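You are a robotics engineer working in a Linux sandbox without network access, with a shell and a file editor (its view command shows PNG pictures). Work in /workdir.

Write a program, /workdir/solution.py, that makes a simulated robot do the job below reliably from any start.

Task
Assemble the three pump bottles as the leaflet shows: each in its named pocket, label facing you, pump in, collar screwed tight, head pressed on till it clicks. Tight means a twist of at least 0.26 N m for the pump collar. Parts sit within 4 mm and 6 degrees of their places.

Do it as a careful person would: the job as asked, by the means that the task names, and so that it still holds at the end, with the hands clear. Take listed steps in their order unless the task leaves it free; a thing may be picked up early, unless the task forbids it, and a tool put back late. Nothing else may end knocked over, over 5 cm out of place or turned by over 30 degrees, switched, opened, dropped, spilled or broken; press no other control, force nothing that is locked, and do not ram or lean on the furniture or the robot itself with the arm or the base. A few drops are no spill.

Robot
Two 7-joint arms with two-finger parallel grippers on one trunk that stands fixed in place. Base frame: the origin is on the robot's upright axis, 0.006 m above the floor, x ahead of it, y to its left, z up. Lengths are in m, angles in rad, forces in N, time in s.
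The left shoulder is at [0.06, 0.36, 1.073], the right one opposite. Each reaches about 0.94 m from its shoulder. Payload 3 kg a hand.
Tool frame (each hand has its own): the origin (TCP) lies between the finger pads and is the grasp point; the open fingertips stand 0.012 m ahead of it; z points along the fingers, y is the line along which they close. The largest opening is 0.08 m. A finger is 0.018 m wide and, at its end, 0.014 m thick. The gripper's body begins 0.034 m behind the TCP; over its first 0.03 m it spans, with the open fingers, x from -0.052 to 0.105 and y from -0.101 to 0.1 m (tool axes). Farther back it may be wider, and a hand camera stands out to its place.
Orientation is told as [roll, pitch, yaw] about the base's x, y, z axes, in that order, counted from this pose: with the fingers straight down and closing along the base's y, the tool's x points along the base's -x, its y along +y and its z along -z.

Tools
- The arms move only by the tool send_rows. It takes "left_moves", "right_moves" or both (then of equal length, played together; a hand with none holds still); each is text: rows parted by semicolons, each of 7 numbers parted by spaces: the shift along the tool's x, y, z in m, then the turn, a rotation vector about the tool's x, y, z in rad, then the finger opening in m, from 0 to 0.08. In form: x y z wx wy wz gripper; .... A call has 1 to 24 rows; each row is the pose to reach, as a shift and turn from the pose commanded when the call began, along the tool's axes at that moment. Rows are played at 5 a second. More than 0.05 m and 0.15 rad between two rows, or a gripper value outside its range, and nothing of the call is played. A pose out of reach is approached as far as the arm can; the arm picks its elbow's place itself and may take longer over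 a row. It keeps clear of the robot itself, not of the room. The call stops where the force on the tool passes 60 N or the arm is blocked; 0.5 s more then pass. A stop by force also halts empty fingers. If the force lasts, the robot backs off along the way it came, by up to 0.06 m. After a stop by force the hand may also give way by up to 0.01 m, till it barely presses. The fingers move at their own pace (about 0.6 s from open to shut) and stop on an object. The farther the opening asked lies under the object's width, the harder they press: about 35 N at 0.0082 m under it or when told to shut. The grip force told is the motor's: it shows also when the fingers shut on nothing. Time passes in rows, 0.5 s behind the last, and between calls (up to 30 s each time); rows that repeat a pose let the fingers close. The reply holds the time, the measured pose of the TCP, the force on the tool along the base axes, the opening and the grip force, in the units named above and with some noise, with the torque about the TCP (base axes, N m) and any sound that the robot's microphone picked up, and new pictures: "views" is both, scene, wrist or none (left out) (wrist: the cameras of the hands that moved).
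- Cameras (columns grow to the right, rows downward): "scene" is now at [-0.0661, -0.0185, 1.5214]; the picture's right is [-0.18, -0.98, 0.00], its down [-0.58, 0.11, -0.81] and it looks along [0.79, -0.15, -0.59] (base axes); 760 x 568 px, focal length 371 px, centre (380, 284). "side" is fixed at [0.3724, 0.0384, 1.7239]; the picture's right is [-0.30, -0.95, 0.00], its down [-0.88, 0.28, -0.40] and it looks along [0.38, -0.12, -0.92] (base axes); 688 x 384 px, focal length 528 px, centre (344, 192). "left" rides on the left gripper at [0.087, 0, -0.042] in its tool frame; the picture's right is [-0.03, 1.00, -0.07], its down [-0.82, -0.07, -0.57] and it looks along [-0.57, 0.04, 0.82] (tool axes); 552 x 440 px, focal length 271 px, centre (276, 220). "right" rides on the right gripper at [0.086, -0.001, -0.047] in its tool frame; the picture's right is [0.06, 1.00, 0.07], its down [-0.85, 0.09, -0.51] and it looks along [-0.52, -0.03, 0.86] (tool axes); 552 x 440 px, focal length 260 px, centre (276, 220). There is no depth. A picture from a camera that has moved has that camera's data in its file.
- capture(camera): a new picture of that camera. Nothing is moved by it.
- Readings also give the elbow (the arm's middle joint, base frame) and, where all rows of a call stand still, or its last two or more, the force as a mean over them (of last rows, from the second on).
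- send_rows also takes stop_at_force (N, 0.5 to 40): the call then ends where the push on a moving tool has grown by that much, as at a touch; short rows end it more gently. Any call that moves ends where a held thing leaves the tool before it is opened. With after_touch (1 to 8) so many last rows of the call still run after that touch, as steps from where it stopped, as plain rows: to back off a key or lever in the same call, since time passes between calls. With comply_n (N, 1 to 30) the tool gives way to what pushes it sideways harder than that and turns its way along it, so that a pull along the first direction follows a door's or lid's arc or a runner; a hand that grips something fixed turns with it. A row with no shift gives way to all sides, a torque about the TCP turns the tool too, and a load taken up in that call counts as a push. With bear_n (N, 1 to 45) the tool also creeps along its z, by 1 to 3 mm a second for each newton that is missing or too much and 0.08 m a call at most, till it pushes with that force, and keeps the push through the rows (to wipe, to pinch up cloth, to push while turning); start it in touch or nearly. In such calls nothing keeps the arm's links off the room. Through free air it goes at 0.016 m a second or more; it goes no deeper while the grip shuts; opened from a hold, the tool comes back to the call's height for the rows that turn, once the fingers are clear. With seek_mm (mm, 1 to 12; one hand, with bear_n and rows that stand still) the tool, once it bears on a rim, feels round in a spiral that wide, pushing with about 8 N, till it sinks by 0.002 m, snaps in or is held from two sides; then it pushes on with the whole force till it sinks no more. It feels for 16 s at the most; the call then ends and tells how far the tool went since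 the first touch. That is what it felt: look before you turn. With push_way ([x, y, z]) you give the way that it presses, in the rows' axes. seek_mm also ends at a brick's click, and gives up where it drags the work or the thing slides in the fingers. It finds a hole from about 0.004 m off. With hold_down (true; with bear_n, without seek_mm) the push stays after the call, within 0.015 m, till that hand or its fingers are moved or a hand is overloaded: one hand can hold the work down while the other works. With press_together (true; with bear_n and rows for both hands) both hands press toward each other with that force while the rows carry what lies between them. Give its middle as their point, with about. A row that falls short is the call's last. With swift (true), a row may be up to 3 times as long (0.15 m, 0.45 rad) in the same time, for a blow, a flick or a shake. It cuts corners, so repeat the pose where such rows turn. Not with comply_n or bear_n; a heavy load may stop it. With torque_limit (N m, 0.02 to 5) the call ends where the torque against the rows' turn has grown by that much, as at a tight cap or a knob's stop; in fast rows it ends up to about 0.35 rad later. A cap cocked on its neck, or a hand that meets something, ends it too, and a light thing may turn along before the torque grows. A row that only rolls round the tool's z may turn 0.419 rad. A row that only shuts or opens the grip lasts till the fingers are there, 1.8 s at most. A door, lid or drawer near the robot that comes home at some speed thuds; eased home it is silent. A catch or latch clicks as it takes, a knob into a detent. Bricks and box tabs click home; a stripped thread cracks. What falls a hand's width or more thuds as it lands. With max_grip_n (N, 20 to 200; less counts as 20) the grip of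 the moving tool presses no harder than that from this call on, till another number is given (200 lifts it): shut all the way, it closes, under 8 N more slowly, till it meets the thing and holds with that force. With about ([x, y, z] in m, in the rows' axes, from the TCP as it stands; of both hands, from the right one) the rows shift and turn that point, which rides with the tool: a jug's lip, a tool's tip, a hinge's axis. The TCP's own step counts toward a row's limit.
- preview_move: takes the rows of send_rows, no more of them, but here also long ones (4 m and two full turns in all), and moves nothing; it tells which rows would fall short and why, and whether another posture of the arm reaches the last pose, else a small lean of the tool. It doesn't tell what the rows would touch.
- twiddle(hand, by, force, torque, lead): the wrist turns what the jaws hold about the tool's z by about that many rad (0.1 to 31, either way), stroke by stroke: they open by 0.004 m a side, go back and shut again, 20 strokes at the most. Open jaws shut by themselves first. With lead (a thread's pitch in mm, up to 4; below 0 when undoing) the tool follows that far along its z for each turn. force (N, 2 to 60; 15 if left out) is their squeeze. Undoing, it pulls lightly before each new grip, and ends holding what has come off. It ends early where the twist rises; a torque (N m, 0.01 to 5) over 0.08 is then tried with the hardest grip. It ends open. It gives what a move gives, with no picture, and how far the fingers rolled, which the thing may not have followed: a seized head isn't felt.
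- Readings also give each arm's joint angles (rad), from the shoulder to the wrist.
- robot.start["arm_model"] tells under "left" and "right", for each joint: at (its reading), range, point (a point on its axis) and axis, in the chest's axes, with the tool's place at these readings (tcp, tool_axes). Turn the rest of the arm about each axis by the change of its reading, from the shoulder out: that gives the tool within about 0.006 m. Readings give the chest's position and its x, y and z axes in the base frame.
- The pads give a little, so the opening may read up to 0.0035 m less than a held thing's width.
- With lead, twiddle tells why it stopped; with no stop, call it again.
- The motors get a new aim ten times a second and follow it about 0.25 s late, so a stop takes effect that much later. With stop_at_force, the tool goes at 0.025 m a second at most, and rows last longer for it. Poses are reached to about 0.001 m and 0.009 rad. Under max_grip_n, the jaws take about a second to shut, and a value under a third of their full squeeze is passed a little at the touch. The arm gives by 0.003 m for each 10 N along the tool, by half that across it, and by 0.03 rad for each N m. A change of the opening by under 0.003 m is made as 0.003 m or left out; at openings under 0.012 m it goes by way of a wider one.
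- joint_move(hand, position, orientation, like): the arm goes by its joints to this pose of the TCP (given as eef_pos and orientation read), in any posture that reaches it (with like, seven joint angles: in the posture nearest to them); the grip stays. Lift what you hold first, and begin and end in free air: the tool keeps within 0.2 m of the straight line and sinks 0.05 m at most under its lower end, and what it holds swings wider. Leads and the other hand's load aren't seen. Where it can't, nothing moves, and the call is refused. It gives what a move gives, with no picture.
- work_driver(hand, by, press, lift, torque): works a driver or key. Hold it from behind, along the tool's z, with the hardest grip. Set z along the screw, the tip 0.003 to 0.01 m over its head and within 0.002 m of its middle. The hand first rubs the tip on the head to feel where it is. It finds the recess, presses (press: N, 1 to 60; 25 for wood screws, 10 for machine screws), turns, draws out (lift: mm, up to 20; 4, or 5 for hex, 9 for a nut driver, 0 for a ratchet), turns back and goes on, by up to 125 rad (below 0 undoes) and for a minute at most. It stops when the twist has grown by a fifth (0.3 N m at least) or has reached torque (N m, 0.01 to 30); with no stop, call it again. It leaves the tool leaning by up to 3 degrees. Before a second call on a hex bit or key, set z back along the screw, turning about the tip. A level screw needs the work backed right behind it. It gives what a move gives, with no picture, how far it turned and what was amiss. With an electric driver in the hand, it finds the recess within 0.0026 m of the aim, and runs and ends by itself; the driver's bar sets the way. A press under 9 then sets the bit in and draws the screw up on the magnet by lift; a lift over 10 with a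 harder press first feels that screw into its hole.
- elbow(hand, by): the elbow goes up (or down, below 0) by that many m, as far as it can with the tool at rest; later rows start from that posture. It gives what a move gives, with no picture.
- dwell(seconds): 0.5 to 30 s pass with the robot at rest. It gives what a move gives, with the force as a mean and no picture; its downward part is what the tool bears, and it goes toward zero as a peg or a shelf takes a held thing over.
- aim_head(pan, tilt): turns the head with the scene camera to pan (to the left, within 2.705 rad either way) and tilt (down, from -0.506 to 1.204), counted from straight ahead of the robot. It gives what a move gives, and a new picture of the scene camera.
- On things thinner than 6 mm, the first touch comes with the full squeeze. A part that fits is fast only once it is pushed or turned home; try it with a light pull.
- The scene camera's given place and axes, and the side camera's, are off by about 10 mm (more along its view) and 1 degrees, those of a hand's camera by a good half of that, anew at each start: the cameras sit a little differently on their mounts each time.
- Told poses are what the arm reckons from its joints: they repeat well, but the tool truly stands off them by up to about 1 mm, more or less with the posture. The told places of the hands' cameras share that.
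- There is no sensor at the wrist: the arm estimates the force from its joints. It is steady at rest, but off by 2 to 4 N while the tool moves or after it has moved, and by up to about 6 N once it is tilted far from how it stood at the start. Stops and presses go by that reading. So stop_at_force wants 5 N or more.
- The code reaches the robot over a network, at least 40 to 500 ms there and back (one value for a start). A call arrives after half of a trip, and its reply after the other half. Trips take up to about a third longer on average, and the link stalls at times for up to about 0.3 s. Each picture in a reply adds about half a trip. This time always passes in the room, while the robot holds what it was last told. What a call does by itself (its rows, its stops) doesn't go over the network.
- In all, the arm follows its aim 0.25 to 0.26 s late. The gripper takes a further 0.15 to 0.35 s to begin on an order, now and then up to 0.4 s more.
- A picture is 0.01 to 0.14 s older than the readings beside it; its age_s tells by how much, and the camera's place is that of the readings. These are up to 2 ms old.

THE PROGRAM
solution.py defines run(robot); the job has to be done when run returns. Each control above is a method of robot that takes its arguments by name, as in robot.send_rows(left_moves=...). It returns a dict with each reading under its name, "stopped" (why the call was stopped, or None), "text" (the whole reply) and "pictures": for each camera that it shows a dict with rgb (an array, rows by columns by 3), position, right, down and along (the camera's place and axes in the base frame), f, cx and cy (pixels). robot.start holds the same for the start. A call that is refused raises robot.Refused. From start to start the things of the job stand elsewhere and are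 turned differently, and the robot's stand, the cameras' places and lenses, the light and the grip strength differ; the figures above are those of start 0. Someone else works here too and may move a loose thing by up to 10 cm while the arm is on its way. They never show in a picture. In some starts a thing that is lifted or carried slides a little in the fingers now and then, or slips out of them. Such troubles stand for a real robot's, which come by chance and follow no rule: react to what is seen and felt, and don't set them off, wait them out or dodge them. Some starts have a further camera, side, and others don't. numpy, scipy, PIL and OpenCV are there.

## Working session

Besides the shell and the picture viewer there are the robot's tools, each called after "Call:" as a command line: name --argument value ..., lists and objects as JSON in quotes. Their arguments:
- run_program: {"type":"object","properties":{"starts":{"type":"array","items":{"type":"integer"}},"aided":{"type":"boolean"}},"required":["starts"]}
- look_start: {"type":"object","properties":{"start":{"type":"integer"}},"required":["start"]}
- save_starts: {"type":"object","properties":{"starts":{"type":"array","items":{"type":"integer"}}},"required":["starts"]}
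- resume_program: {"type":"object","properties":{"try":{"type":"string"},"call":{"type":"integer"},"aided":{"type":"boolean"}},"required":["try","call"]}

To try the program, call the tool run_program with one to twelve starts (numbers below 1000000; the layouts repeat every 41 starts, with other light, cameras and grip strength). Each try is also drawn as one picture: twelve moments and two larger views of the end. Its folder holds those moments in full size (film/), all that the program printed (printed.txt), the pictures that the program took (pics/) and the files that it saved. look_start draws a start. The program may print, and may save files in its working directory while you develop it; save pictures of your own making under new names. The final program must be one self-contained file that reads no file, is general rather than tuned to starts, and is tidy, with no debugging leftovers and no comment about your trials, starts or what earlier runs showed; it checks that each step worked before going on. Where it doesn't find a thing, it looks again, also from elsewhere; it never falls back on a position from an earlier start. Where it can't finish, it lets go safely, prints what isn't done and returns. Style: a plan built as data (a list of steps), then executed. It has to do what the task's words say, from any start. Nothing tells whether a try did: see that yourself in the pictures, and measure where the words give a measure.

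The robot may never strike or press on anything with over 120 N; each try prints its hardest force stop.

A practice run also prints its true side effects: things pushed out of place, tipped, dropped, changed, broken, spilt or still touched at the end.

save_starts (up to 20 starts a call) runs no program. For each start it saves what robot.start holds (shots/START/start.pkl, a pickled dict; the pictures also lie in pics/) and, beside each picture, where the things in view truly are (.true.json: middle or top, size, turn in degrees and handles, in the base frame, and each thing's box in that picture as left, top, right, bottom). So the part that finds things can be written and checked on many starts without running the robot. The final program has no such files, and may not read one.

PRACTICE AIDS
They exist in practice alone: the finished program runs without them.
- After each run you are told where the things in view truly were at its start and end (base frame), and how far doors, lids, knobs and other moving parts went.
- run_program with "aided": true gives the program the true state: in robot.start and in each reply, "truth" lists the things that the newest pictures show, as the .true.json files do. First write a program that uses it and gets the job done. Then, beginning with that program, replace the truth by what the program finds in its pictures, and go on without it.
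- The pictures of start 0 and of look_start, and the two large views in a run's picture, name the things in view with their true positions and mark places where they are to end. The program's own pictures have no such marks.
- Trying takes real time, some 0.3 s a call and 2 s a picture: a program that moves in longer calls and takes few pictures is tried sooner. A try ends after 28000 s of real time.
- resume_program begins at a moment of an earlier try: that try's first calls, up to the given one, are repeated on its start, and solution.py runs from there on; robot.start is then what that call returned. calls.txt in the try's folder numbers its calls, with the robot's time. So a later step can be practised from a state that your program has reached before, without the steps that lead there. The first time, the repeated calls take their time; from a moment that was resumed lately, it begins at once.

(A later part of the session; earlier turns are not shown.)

View /workdir/runs/027_start207/film.png

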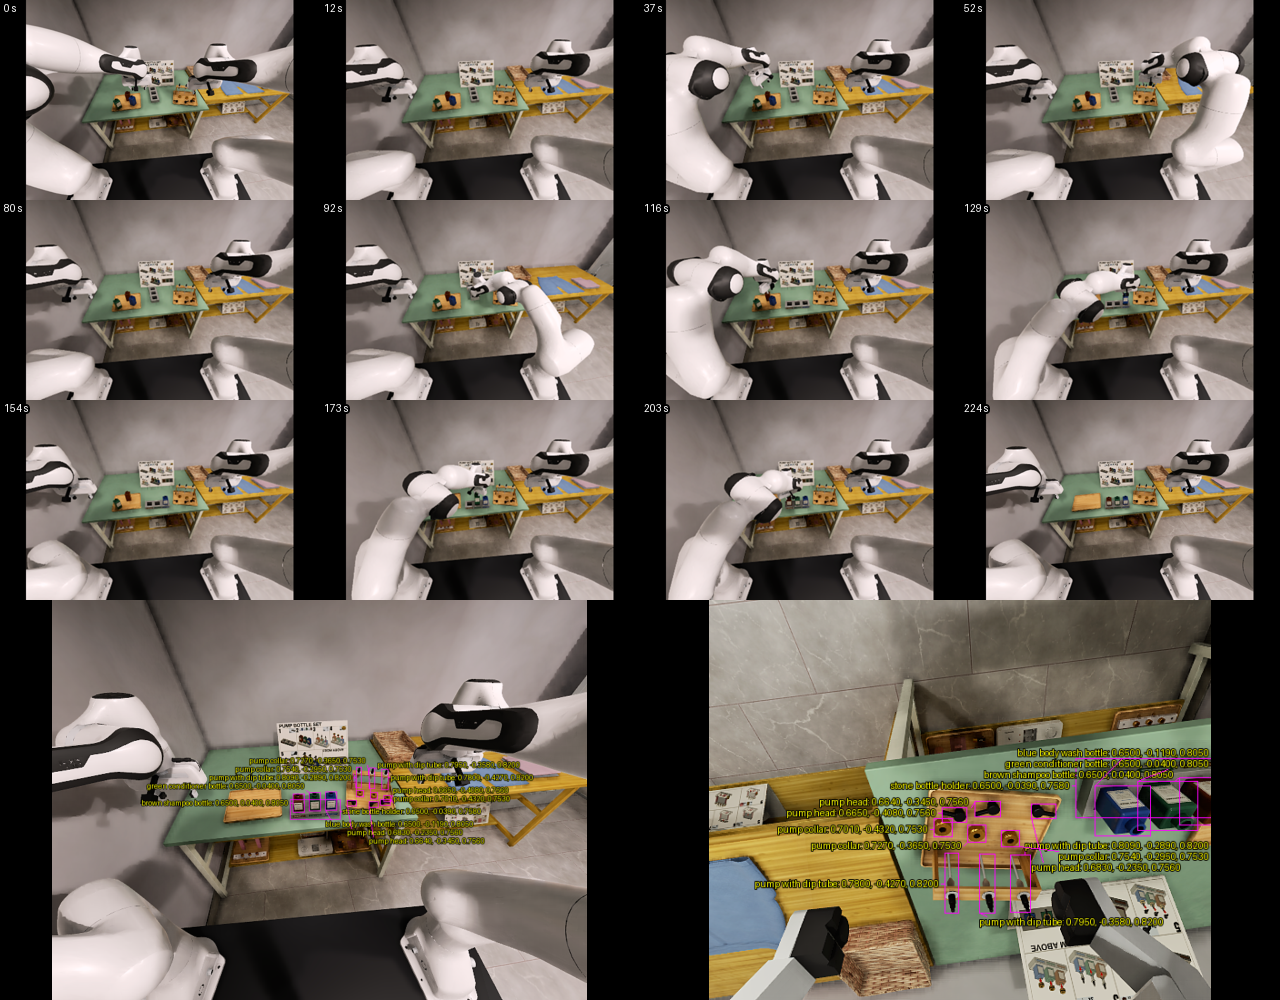

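```bash
cd /workdir && ls && wc -l src/*.py && cat src/10_geometry.py src/20_arm.py
```

```text
build.sh
dev
pics
resume.sh
runs
shots
solution.py
src
start0
t2.sh
tr.sh
view
  105 src/10_geometry.py
  135 src/15_shapes.py
   41 src/16_parts.py
  202 src/20_arm.py
  213 src/30_vision.py
  249 src/40_bench.py
  291 src/50_plan.py
  199 src/60_hands.py
  280 src/70_job.py
 1715 total
"""Assemble three pump bottles in a stone holder.

The holder is set down with its name plates toward the robot. Then, as on the leaflet, come the
bottles, the pumps, the collars and the heads. Everything is found with the hand cameras, by
fitting the outlines of the parts to the pictures. Lengths are in m, angles in rad.
"""
import contextlib
import copy
import functools
import itertools
from dataclasses import dataclass, field, replace

import cv2
import numpy as np
from scipy import linalg, ndimage
from scipy.spatial.transform import Rotation


class Trouble(Exception):
    """A step did not work; it may be tried again."""


class OutOfReach(Trouble):
    """No hand can take a part from where it is."""


# ---------------------------------------------------------------- poses (4 x 4 matrices)

X, Y, Z = np.eye(3)


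def pose(at=(0, 0, 0), turn=(0, 0, 0)):
    """The pose with this origin and this rotation vector."""
    result = np.eye(4)
    result[:3, :3] = cv2.Rodrigues(np.asarray(turn, float))[0]
    result[:3, 3] = at
    return result


def upright(x, y, z, yaw=0.0):
    return pose((x, y, z), yaw * Z)


def shifted(frame, by):
    return pose(by) @ frame


def inverse(frame):
    return np.linalg.inv(frame)


def carry(frame, points):
    return np.asarray(points) @ frame[:3, :3].T + frame[:3, 3]


def turn_of(frame):
    return Rotation.from_matrix(frame[:3, :3]).as_rotvec()


def yaw_of(frame):
    return np.arctan2(frame[1, 0] - frame[0, 1], frame[0, 0] + frame[1, 1])


def tilt_of(frame):
    return np.arccos(np.clip(frame[2, 2], -1, 1))


def apart(first, second):
    """Horizontal distance of two poses."""
    return np.hypot(*(first[:2, 3] - second[:2, 3]))


def wrap(angle, period=2 * np.pi):
    return (angle + period / 2) % period - period / 2


def norm(vectors):
    return np.linalg.norm(vectors, axis=-1)


def unit(vectors):
    return vectors / np.maximum(norm(vectors), 1e-9)[..., None]


def dot(first, second):
    return np.sum(first * second, axis=-1)


def level(angle):
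    """Horizontal unit vectors."""
    return np.stack([np.cos(angle), np.sin(angle), np.zeros_like(angle)], axis=-1)


def swing(start, end):
    """The shortest rotation vector from one unit vector to another."""
    axis = np.cross(start, end)
    return unit(axis) * np.arctan2(norm(axis), start @ end)


FINGERS_DOWN = pose(turn=np.pi * Y)


def tool_pose(at, yaw=0.0, lean=0.0):
    """Fingers down at a point; a positive lean lowers the camera's side of the hand."""
    return pose(at, yaw * Z) @ pose(turn=-lean * Y) @ FINGERS_DOWN


# ---------------------------------------------------------------- one arm

WIDE_OPEN = 0.08
ROWS_PER_CALL = 24
STILL = (np.zeros(3), np.zeros(3))


class Arm:
    """Moves one hand to poses in the base frame and knows what it can reach."""

    def __init__(self, robot, side):
        self.robot, self.side, self.reply = robot, side, robot.start
        self.sign = 1 if side == "left" else -1
        self.home = tool_pose((0.42, 0.42 * self.sign, 1.1))
        self.opening = min(self.width, WIDE_OPEN)
        self.aim = self.pose
        self.held = self.held_pose = self.transfer = None

        model = robot.start["arm_model"][side]
        joints, tcp = np.array(model["point"]), np.array(model["tcp"])
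        tool_z = np.array(model["tool_axes"])[2]
        self.shoulder = joints[0] + robot.start["chest position"]
        self.upper_arm = norm(joints[3] - joints[0])
        self.forearm = norm(joints[5] - joints[3])
        self.hand_length = (tcp - joints[5]) @ tool_z
        self.wrist_offset = norm(np.cross(tcp - joints[5], tool_z))
        self.roll_middle = self.sign * np.mean(model["range"][6])
        self.roll_span = np.ptp(model["range"][6]) / 2

        self.told_mount = inverse(self.pose) @ camera_pose(robot.start["pictures"][side])
        self.mount_error = np.zeros(6)
        self.balance = None

    def reading(self, name):
        return np.array(self.reply[f"{self.side}_{name}"], float)

    @property
    def pose(self):
        turn = Rotation.from_euler("xyz", self.reading("orientation")).as_rotvec()
        return pose(self.reading("eef_pos"), turn) @ FINGERS_DOWN

    @property
    def width(self):
        return float(self.reading("width"))

    @property
    def twist(self):
        """The torque against a clockwise turn about the upright."""
        return self.reading("moment")[2]

    @property
    def mount(self):
        """The camera's pose in the tool frame."""
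        return self.told_mount @ pose(self.mount_error[:3], self.mount_error[3:])

    def strain(self, poses):
        """How near tool poses are to the arm's limits, elbow up: 0 is easy, over 1 impossible."""
        tool_x, tool_y, tool_z, tcp = (poses[..., :3, column] for column in range(4))
        neck = tcp - self.hand_length * tool_z
        toward = self.shoulder - neck
        wrist = neck + self.wrist_offset * unit(toward - dot(toward, tool_z)[..., None] * tool_z)
        span = norm(wrist - self.shoulder)
        along = unit(wrist - self.shoulder)
        ahead = (span ** 2 + self.upper_arm ** 2 - self.forearm ** 2) / (2 * span)
        rise = np.sqrt(np.maximum(self.upper_arm ** 2 - ahead ** 2, 0))
        elbow = self.shoulder + ahead[..., None] * along + rise[..., None] * unit(Z - along[..., 2:] * along)
        roll = np.arctan2(dot(elbow - neck, tool_y), dot(elbow - neck, tool_x))
        bend = np.arccos(np.clip(dot(unit(neck - elbow), tool_z), -1, 1))
        strains = [1 - (self.upper_arm + self.forearm - 0.004 - span) / 0.035,
                   1 - (span - 0.27) / 0.05,
                   1 - (self.roll_span - 0.25 - abs(wrap(roll - self.roll_middle))) / 0.6,
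                   1 - (bend - 0.3) / 0.3]
        return np.maximum(np.max(strains, axis=0), 0)

    def attitude(self, frame):
        """Split a tool pose into its tilt and its yaw, the yaw unwound into the wrist's range."""
        tilt = swing(-Z, frame[:3, 2])
        yaw = yaw_of(pose(turn=-tilt) @ frame @ inverse(FINGERS_DOWN))
        middle = self.easy_yaw(frame[:3, 3])
        return tilt, middle + wrap(yaw - middle)

    def easy_yaw(self, at):
        """The yaw that leaves the wrist in the middle of its range."""
        return self.bearing(at) + self.roll_middle

    def bearing(self, at):
        return np.arctan2(at[1] - self.shoulder[1], at[0] - self.shoulder[0])

    def line(self, start, goal, step=0.04, turn=0.14):
        """Poses along a straight line, turning the way that the wrist allows."""
        (tilt0, yaw0), (tilt1, yaw1) = self.attitude(start), self.attitude(goal)
        shift = goal[:3, 3] - start[:3, 3]
        angle = np.hypot(abs(yaw1 - yaw0) + norm(np.cross(tilt0, tilt1)) / 2, norm(tilt1 - tilt0))
        count = max(1, int(np.ceil(max(norm(shift) / step, angle / turn))))
        return [pose(start[:3, 3] + part * shift, tilt0 + part * (tilt1 - tilt0))
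                @ tool_pose((0, 0, 0), yaw0 + part * (yaw1 - yaw0))
                for part in np.arange(1, count + 1) / count]

    def lines(self, corners, step=0.04, turn=0.14):
        """Poses along straight lines, with a short rest at each corner."""
        return [each for start, goal in zip(corners, corners[1:])
                for each in (*self.line(start, goal, step, turn), goal)][:-1]

    def send(self, rows, **options):
        """Play rows of (shift, turn) in the tool's axes; returns why they stopped, or None."""
        text = "; ".join(" ".join(f"{value:.5f}" for value in (*shift, *turn, self.opening))
                         for shift, turn in rows)
        try:
            self.reply = self.robot.send_rows(**{f"{self.side}_moves": text}, **options)
        except self.robot.Refused as refusal:
            raise Trouble(f"a move was refused ({refusal})") from refusal
        self.follow_aim(pose(*rows[-1]), not self.reply["stopped"] and "bear_n" not in options)
        if self.held is not None:
            held = self.held
            held.pose = self.pose @ self.held_pose
            if self.width < 0.002 or self.reading("finger_force") < 3:
                self.held, held.lost = None, True
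                raise Trouble(f"the {held.name} slipped out of the fingers")
        return self.reply["stopped"]

    def follow_aim(self, played, as_asked):
        """Keep an estimate of the commanded pose, from which the next rows count."""
        error = inverse(self.pose) @ self.aim @ played
        trust = 0.6 * (as_asked and self.is_at(self.aim @ played))
        self.aim = self.pose @ pose(trust * ramp(norm(played[:3, 3]), 0.3, 0) * error[:3, 3], trust * turn_of(error))

    def play(self, poses, **options):
        while poses:
            back = inverse(self.aim)
            rows = [((back @ each)[:3, 3], turn_of(back @ each)) for each in poses[:ROWS_PER_CALL]]
            rows = rows[:1] + list(itertools.takewhile(lambda row: norm(row[1]) < 2.9, rows[1:]))
            poses = poses[len(rows):]
            stopped = self.send(rows, **options)
            if stopped:
                return stopped
        return None

    def is_at(self, goal, within=0.008):
        error = inverse(goal) @ self.pose
        return norm(error[:3, 3]) < within and norm(turn_of(error)) < 10 * within

    def move(self, *goals, step=0.04):
        """Go through free air by straight lines."""
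        stopped = self.play(self.lines((self.pose, *goals), step))
        if stopped or not self.is_at(goals[-1]):
            raise Trouble(f"the {self.side} hand did not get to its place ({stopped or 'it fell short'})")

    def settle(self, goal):
        """Go to a pose nearby and take out what is left of the error."""
        for within in (0.0006, 0.0008, 0.001):
            if not self.is_at(goal, within):
                self.move(goal, step=0.01)

    def feel(self, goal, force=8, step=0.005):
        """Go toward a pose till the hand touches something; tells whether it did."""
        return bool(self.play(self.line(self.pose, goal, step), stop_at_force=force))

    def reach(self, goal, name):
        """Bring the open fingers around a thing, by touch."""
        if all(self.feel(goal) and not self.is_at(goal, 0.002) for _ in range(2)):
            raise Trouble(f"the fingers met something on their way to the {name}")

    def seek(self):
        """Bear down lightly and feel round for a hole."""
        self.send([STILL] * 4, bear_n=6, seek_mm=4, push_way=[float(value) for value in -self.pose[2, :3]])

    def shove(self, step):
        """Press down hard, slanting against the arm's outward give."""
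        here = self.pose
        self.feel(shifted(here, -0.047 * (Z + 0.1 * level(self.bearing(here[:3, 3])))), 40, step)

    def roll_to(self, goal):
        """Turn the empty hand briskly about its own axis, and go on to a pose close by."""
        angle = self.attitude(self.aim)[1] - self.attitude(goal)[1]
        turns = np.linspace(0, angle, int(abs(angle) / 0.4) + 2)[1:]
        if self.play([self.aim @ pose(turn=turn * Z) for turn in turns] + [goal]) or not self.is_at(goal):
            raise Trouble(f"the {self.side} hand cannot turn back")

    def grip(self, width, name):
        self.opening = 0.0
        self.send([STILL])
        if not -0.006 < self.width - width < 0.003:
            raise Trouble(f"the fingers did not close on the {name}")

    def release(self):
        self.held, self.opening = None, min(self.width + 0.026, WIDE_OPEN)
        self.send([STILL])

    def keep_elbow_up(self):
        sag = self.shoulder[2] + 0.08 - self.reading("elbow")[2]
        if sag > 0 and self.strain(self.pose) < 0.2:
            self.reply = self.robot.elbow(hand=self.side, by=float(sag + 0.1))

    def picture(self):
        return View(self, self.robot.capture(camera=self.side)["pictures"][self.side])


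def camera_pose(picture):
    axes = np.stack([picture["right"], picture["down"], picture["along"]], axis=1)
    return pose(picture["position"], Rotation.from_matrix(axes).as_rotvec())
```

```bash
cd /workdir && cat src/50_plan.py
```

```text
# ---------------------------------------------------------------- choosing grips, ways and places

FACING_ROBOT = -np.pi / 2
HOVER = 0.07
ALL_ROUND = np.arange(24) * np.pi / 12
LEANS = (0, 0.1, -0.1, 0.2, -0.2, 0.3, -0.3, 0.4, -0.4)
SLANTS = (0, 0.6, -0.6)
MOST_STRAIN = 0.95


@dataclass(frozen=True)
class Hold:
    """Where the fingers take a part: the TCP and the tool's yaw in the part's frame, and the width there.

    A makeshift hold only serves to set the part down somewhere else.
    """
    at: tuple
    yaw: float
    width: float
    cost: float = 0.0
    makeshift: bool = False


@dataclass(frozen=True)
class Handling:
    """How a part is held, how far it rises to come free, and how far it sinks to its seat."""
    holds: list
    spare_opening: float
    lift: float
    entry: float
    lean_cost: float
    slants: tuple = (0,)
    proud: float = 0.004


def handling_of(part):
    size = part.scale
    if part.shape is HOLDER:
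        height = HOLDER_TOP * size - 0.008
        walls = [Hold((0, side * 0.0363 * size, height), yaw, 0.0193 * size) for side in SIDES for yaw in (0, np.pi)]
        dividers = [Hold((side * POCKET_PITCH * size / 2, 0, height), way * np.pi / 2, 0.0307 * size)
                    for side in SIDES for way in SIDES]
        return Handling(walls + dividers, 0.02, 0.035, 0.035, 1.5, proud=0.012)
    if part.shape is PUMP:
        length = TUBE_LENGTH * size + 0.012
        return Handling([Hold((0, 0, 0.0175), yaw, 0.0132 * size) for yaw in ALL_ROUND], 0.02, length, length, 6)
    if part.shape is COLLAR:
        holds = [Hold((0, 0, height), yaw, 0.036 * size, cost)
                 for height, cost in ((0.017, 0), (0.011 * size + 0.0135, 2)) for yaw in ALL_ROUND]
        return Handling(holds, 0.009, 0, (STEM_TOP + COLLAR_LOOSE) * size + 0.008, 3, SLANTS, 0.007)
    if part.shape is HEAD:
        holds = [Hold((0, 0, height), side * np.pi / 2 + skew, 0.025 * size, cost + abs(skew) + 0.6 * (side < 0))
                 for height, cost in ((0.019 * size, 0), (0.011 * size + 0.0135, 1))
                 for side in SIDES for skew in (0, 0.25, -0.25, 0.5, -0.5)]
        holds += [Hold((0, -out * size, 0.019 * size), yaw + side * np.pi / 2, width * size, 1, True)
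                  for out, width, yaws in ((0, 0.025, (0.62, -0.62)), (0.029, 0.008, (0,)),
                                           (0.013, 0.05, np.pi / 2 + np.linspace(-0.3, 0.3, 5)))
                  for side in SIDES for yaw in yaws]
        return Handling(holds, 0.009, 0, HEAD_DEPTH * size + 0.008, 3, SLANTS, 0.011)
    holds = [Hold((0, 0, BOTTLE_TOP * size + 0.001), yaw, 0.0274 * size) for yaw in ALL_ROUND]
    return Handling(holds, 0.02, 0.04, (HOLDER_TOP - POCKET_FLOOR) * size + 0.012, 5)


@dataclass
class Seat:
    """Where a part belongs: a pose in the frame of its support, or in the base frame."""
    support: Thing
    offset: np.ndarray

    @property
    def pose(self):
        return self.support.pose @ self.offset if self.support else self.offset


@dataclass
class Transfer:
    """A way to bring a part to its seat: tool is the grip in the part's frame, path the hand's way out from it."""
    cost: float
    arm: Arm
    tool: np.ndarray
    width: float
    opening: float
    way: np.ndarray
    path: list
    origin: Seat
    seat: Seat = None


def strain_cost(strain):
    return np.where(strain > MOST_STRAIN, np.inf, strain ** 2)


def gap_cost(gap):
    return np.where(gap < 0, np.inf, 3 * ramp(gap, 0.012, 0) ** 3)


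def path_cost(bench, arm, path, opening, ignored):
    cost = strain_cost(arm.strain(np.array(path)).max())
    if np.isinf(cost):
        return np.inf
    aside = abs(wrap(arm.attitude(path[0])[1] - arm.bearing(path[0][:3, 3])))
    return float(cost + 0.05 * aside + gap_cost(bench.clearance(path, opening, ignored).min()))


def rising(tool, height, way=Z):
    return [shifted(tool, part * way) for part in np.linspace(0, height, int(height / 0.025) + 2)]


def picks(bench, arm, part, lean, ignored, makeshift=False):
    """The ways in which a hand with this lean can take a part from where it is."""
    handling = handling_of(part)
    for hold in handling.holds:
        tool, opening = tool_pose(hold.at, hold.yaw, lean), hold.width + handling.spare_opening
        grip = part.pose @ tool
        if hold.makeshift > makeshift or np.isinf(path_cost(bench, arm, [grip], opening, ignored)):
            continue
        options = []
        for slant in handling.slants:
            way = unit(Z + slant * np.cross(grip[:3, 1], Z))
            path = rising(grip, max(HOVER, handling.lift), way)
            path += rising(path[-1], 0.05)[1:] if slant else []
            cost = path_cost(bench, arm, path, opening, ignored) + 0.3 * abs(slant)
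            options.append(Transfer(cost + hold.cost + handling.lean_cost * abs(lean), arm, tool, hold.width,
                                    opening, way, path, Seat(None, part.pose)))
            if cost < 0.3:
                break
        best = min(options, key=lambda option: option.cost)
        if np.isfinite(best.cost):
            yield best


def plan_transfer(bench, arms, part, seat):
    """The easiest way to bring a part onto a seat, or None."""
    handling, ignored = handling_of(part), [part, seat.support]
    if seat.support not in (None, bench.holder):
        ignored += bench.load(seat.support)
    best, place_costs = None, {}
    for lean, arm in itertools.product(LEANS, arms):
        if best and best.cost < handling.lean_cost * abs(lean):
            break
        for pick in picks(bench, arm, part, lean, (part,), seat.support is None):
            for turn in (0,) if part.shape.period else ALL_ROUND:
                tool = seat.pose @ pose(turn=turn * Z) @ pick.tool
                key = arm, tuple(np.round(tool, 4).flat)
                if key not in place_costs:
                    place_costs[key] = path_cost(bench, arm, rising(tool, handling.entry), pick.opening, ignored)
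                if pick.cost + place_costs[key] < (best.cost if best else np.inf):
                    best = replace(pick, cost=pick.cost + place_costs[key],
                                   seat=Seat(seat.support, seat.offset @ pose(turn=turn * Z)))
    return best


def can_go_on(bench, arms, part, stop, seat):
    """Whether a part could easily be brought to its seat if it stood at another pose."""
    actual, part.pose = part.pose, stop
    transfer = plan_transfer(bench, arms, part, seat)
    part.pose = actual
    return transfer is not None and transfer.cost < 4


def plan_stopover(bench, arms, part, seat):
    """A free spot on the table or the tray where a part can be set down and taken anew, or None."""
    spots = np.vstack([GROUND[::12, ::12][bench.room[::12, ::12] > 0.045] + bench.table * Z,
                       bench.tray.to_base([(x, -0.06, TRAY_FLOOR) for x in np.linspace(-0.07, 0.07, 5)])])
    spots = spots[bench.free_radius(spots, part) > 0.044]
    handiness = norm(spots - part.at) + spots[:, 0] - np.minimum(norm(spots - bench.holder.at), 0.25)
    for spot, turn in itertools.product(spots[np.argsort(handiness)[:6]], (0, 0.8, -0.8, 1.6, -1.6, 2.4, -2.4)):
        stop = Seat(None, upright(*spot, yaw_of(seat.pose) + turn))
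        if plan_transfer(bench, arms, part, stop) and can_go_on(bench, arms, part, stop.pose, seat):
            return stop
    return None


def plan_rake(bench, arm, pump_pose, collar, goal):
    """Tool poses that put the tip of a held pump into a collar, draw it to a point and come out."""
    pump, options = Thing("pump", PUMP, pump_pose, bench.scale), []
    for turn, lean in itertools.product((0, 0.25, -0.25, 0.5, -0.5), (0.45, 0.6, 0.75)):
        tool = tool_pose((0, 0, 0), yaw_of(bench.tray.pose) + np.pi / 2 + turn, lean)
        axis, near_tip = (tool @ pump_pose)[:3, 2], carry(tool @ pump_pose, (0.009 - TUBE_LENGTH * bench.scale) * Z)
        corners = [shifted(tool, at + 0.0155 * bench.scale * Z - near_tip + out * axis)
                   for at, out in ((goal, 0.04), (collar.at, 0.02), (collar.at, 0), (goal, 0), (goal, 0.04))]
        path = np.array(arm.lines(corners, 0.02))
        gap = bench.clearance(path, 0.013, (collar, arm.held), pump).min()
        options.append((strain_cost(arm.strain(path).max()) + gap_cost(gap) + 2 * (1 - axis[2]) + abs(turn), corners))
    cost, corners = min(options, key=lambda option: option[0])
    if np.isinf(cost):
        raise Trouble(f"not even a tube reaches the {collar.name}")
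    return corners


def rake_goal(bench, arms, collar, seat):
    """The nearest point on the tray to which a collar can slide and from which it can be taken."""
    goals = bench.tray.to_base([(x, y, TRAY_FLOOR) for x in np.linspace(-0.08, 0.08, 9) for y in (-0.005, -0.025)])
    ways = collar.at + np.linspace(0.2, 1, 9)[:, None, None] * (goals - collar.at)
    tightness = ramp(np.min([bench.free_radius(points, collar) for points in ways], axis=0), 0.025, 0)
    for goal in goals[np.argsort(norm(goals - collar.at) + tightness)]:
        if can_go_on(bench, arms, collar, pose(goal), seat):
            return goal
    raise Trouble(f"there is no better place for the {collar.name}")


def reach_cost(arm, points, lean_cost):
    """How hard it is for an arm to work at each of these points."""
    return np.min([strain_cost(arm.strain(np.array([tool_pose(at, arm.bearing(at), lean) for at in points])))
                   + lean_cost * lean for lean in (0, 0.1, 0.2, 0.3)], axis=0)


def crowding_cost(bench, arm, part, feet):
    """How hard it is to pick a part up when a bottle stands at each of these points."""
    ignored = [thing for thing in bench.things if thing is part or bench.tray not in (thing, thing.rests_on)]
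    heights, radii = bench.scale * np.array([(0.05, 0.085, 0.13, 0.16), (0.03, 0.03, 0.018, 0.018)])
    column = feet[:, None] + heights[:, None] * Z
    costs = np.full(len(feet), 4.0)
    for pick in (pick for lean in LEANS[:7] for pick in picks(bench, arm, part, lean, ignored)):
        open_ = costs > pick.cost
        own = np.array([carry(inverse(tool), column[open_]) for tool in pick.path])
        gaps = np.min([prism.distance(own) - radii for prism in HAND_BODY], axis=(0, 1, 3))
        costs[open_] = np.minimum(costs[open_], pick.cost + gap_cost(gaps))
    return costs


def holder_places(bench, left, right):
    """Poses on the bare table in which the holder faces the robot, the handiest first."""
    holder = bench.holder
    outline = holder.scale * HOLDER.points[::3]
    places, costs = [], []
    for yaw in FACING_ROBOT + np.array([0, 0.12, -0.12, 0.24, -0.24]):
        centres = GROUND[::2, ::2][bench.room[::2, ::2] > 0.045] + bench.table * Z
        centres = centres[np.all([norm(centres - arm.shoulder) < 0.92 for arm in (left, right)], axis=0)]
        room = bench.room[ground_cells(centres[:, None] + carry(pose(turn=yaw * Z), outline))].min(axis=1)
        places += [upright(*centre, yaw) for centre in centres[room > 0.008]]
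        costs.extend(3 * abs(yaw - FACING_ROBOT) + 2 * ramp(room[room > 0.008], 0.04, 0.005) ** 2)
    if abs(wrap(yaw_of(holder.pose) - FACING_ROBOT)) < 0.1:
        places, costs = places + [holder.pose], costs + [-0.3]
    if not places:
        return []
    feet = np.array([carry(place, holder.scale * POCKET_PITCH * np.outer(ROW, X)) for place in places])
    spots, index = np.unique(np.round(feet.reshape(-1, 3) / 0.008) * 0.008, axis=0, return_inverse=True)
    index = index.reshape(-1, 3)
    reach = reach_cost(left, spots + 0.17 * bench.scale * Z, 5) + reach_cost(right, spots + 0.27 * bench.scale * Z, 8)
    costs = costs + np.minimum(reach, 6)[index].sum(axis=1)
    for part in bench.things:
        if part.shape in (COLLAR, HEAD):
            costs += crowding_cost(bench, right, part, spots)[index].max(axis=1)
    return [places[each] for each in np.argsort(costs)]


def within_reach(arm, tool):
    """The tool pose, drawn toward the shoulder as far as it has to be."""
    inward = -level(arm.bearing(tool[:3, 3]))
    return next((each for each in rising(tool, 0.15, inward) if arm.strain(each) < MOST_STRAIN), tool)


def way_out(bench, arm):
    """The direction in which a hand can rise: slanting, if the rack is above it."""
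    others = [thing for thing in bench.things if thing is not bench.tray]
    return max((unit(Z + slant * np.cross(arm.pose[:3, 1], Z)) for slant in SLANTS),
               key=lambda way: min(0, *bench.clearance(rising(arm.pose, HOVER, way)[1:], arm.width, others)))


def route(bench, arm, goal):
    """Corners of a clear way for the hand and its load to a pose, as low as it can be."""
    start = arm.pose

    def gap(*corners):
        path = [corners[0]] + arm.lines(corners, 0.02, 0.14)
        if arm.strain(np.array(path)).max() > max(1, arm.strain(start) + 0.02):
            return -1
        return bench.clearance_of(arm, path)

    least = min(0.008, gap(start), gap(goal)) - 0.002
    for height in np.arange(min(start[2, 3], goal[2, 3]), max(start[2, 3], goal[2, 3], bench.table + 0.4) + 0.05, 0.02):
        up, over = (within_reach(arm, shifted(end, (height - end[2, 3]) * Z)) if height > end[2, 3] else end
                    for end in (start, goal))
        turns = [[shifted(over, up[:3, 3] - over[:3, 3])], [shifted(up, over[:3, 3] - up[:3, 3])]]
        for between in [[]] + turns * (arm.held is bench.holder):
            if gap(up, *between, over) > 0.015 and min(gap(start, up), gap(over, goal)) > least:
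                return [corner for corner in (up, *between, over) if corner is not start and corner is not goal] + [goal]
    raise Trouble(f"there is no clear way for the {arm.side} hand")


def vantages(bench, arm, target, distance, azimuth, pitch):
    """Poses from which a hand's camera looks at a point, nearest to the wished direction first."""
    mount = arm.mount
    for turn, nod in sorted(itertools.product((0, 0.25, -0.25, 0.5, -0.5), (0, 0.15, -0.15, 0.3, -0.3)), key=norm):
        along = np.sin(pitch + nod) * level(azimuth + turn) - np.cos(pitch + nod) * Z
        tool = tool_pose((0, 0, 0), azimuth + turn, pitch + nod - np.arctan2(-mount[0, 2], mount[2, 2]))
        tool = shifted(tool, target - distance * along - (tool @ mount)[:3, 3])
        if tool[0, 3] > 0.33 and arm.strain(tool) < 0.7 and bench.clearance_of(arm, [tool]) > 0.02:
            yield np.hypot(turn, nod) + arm.strain(tool), tool
```

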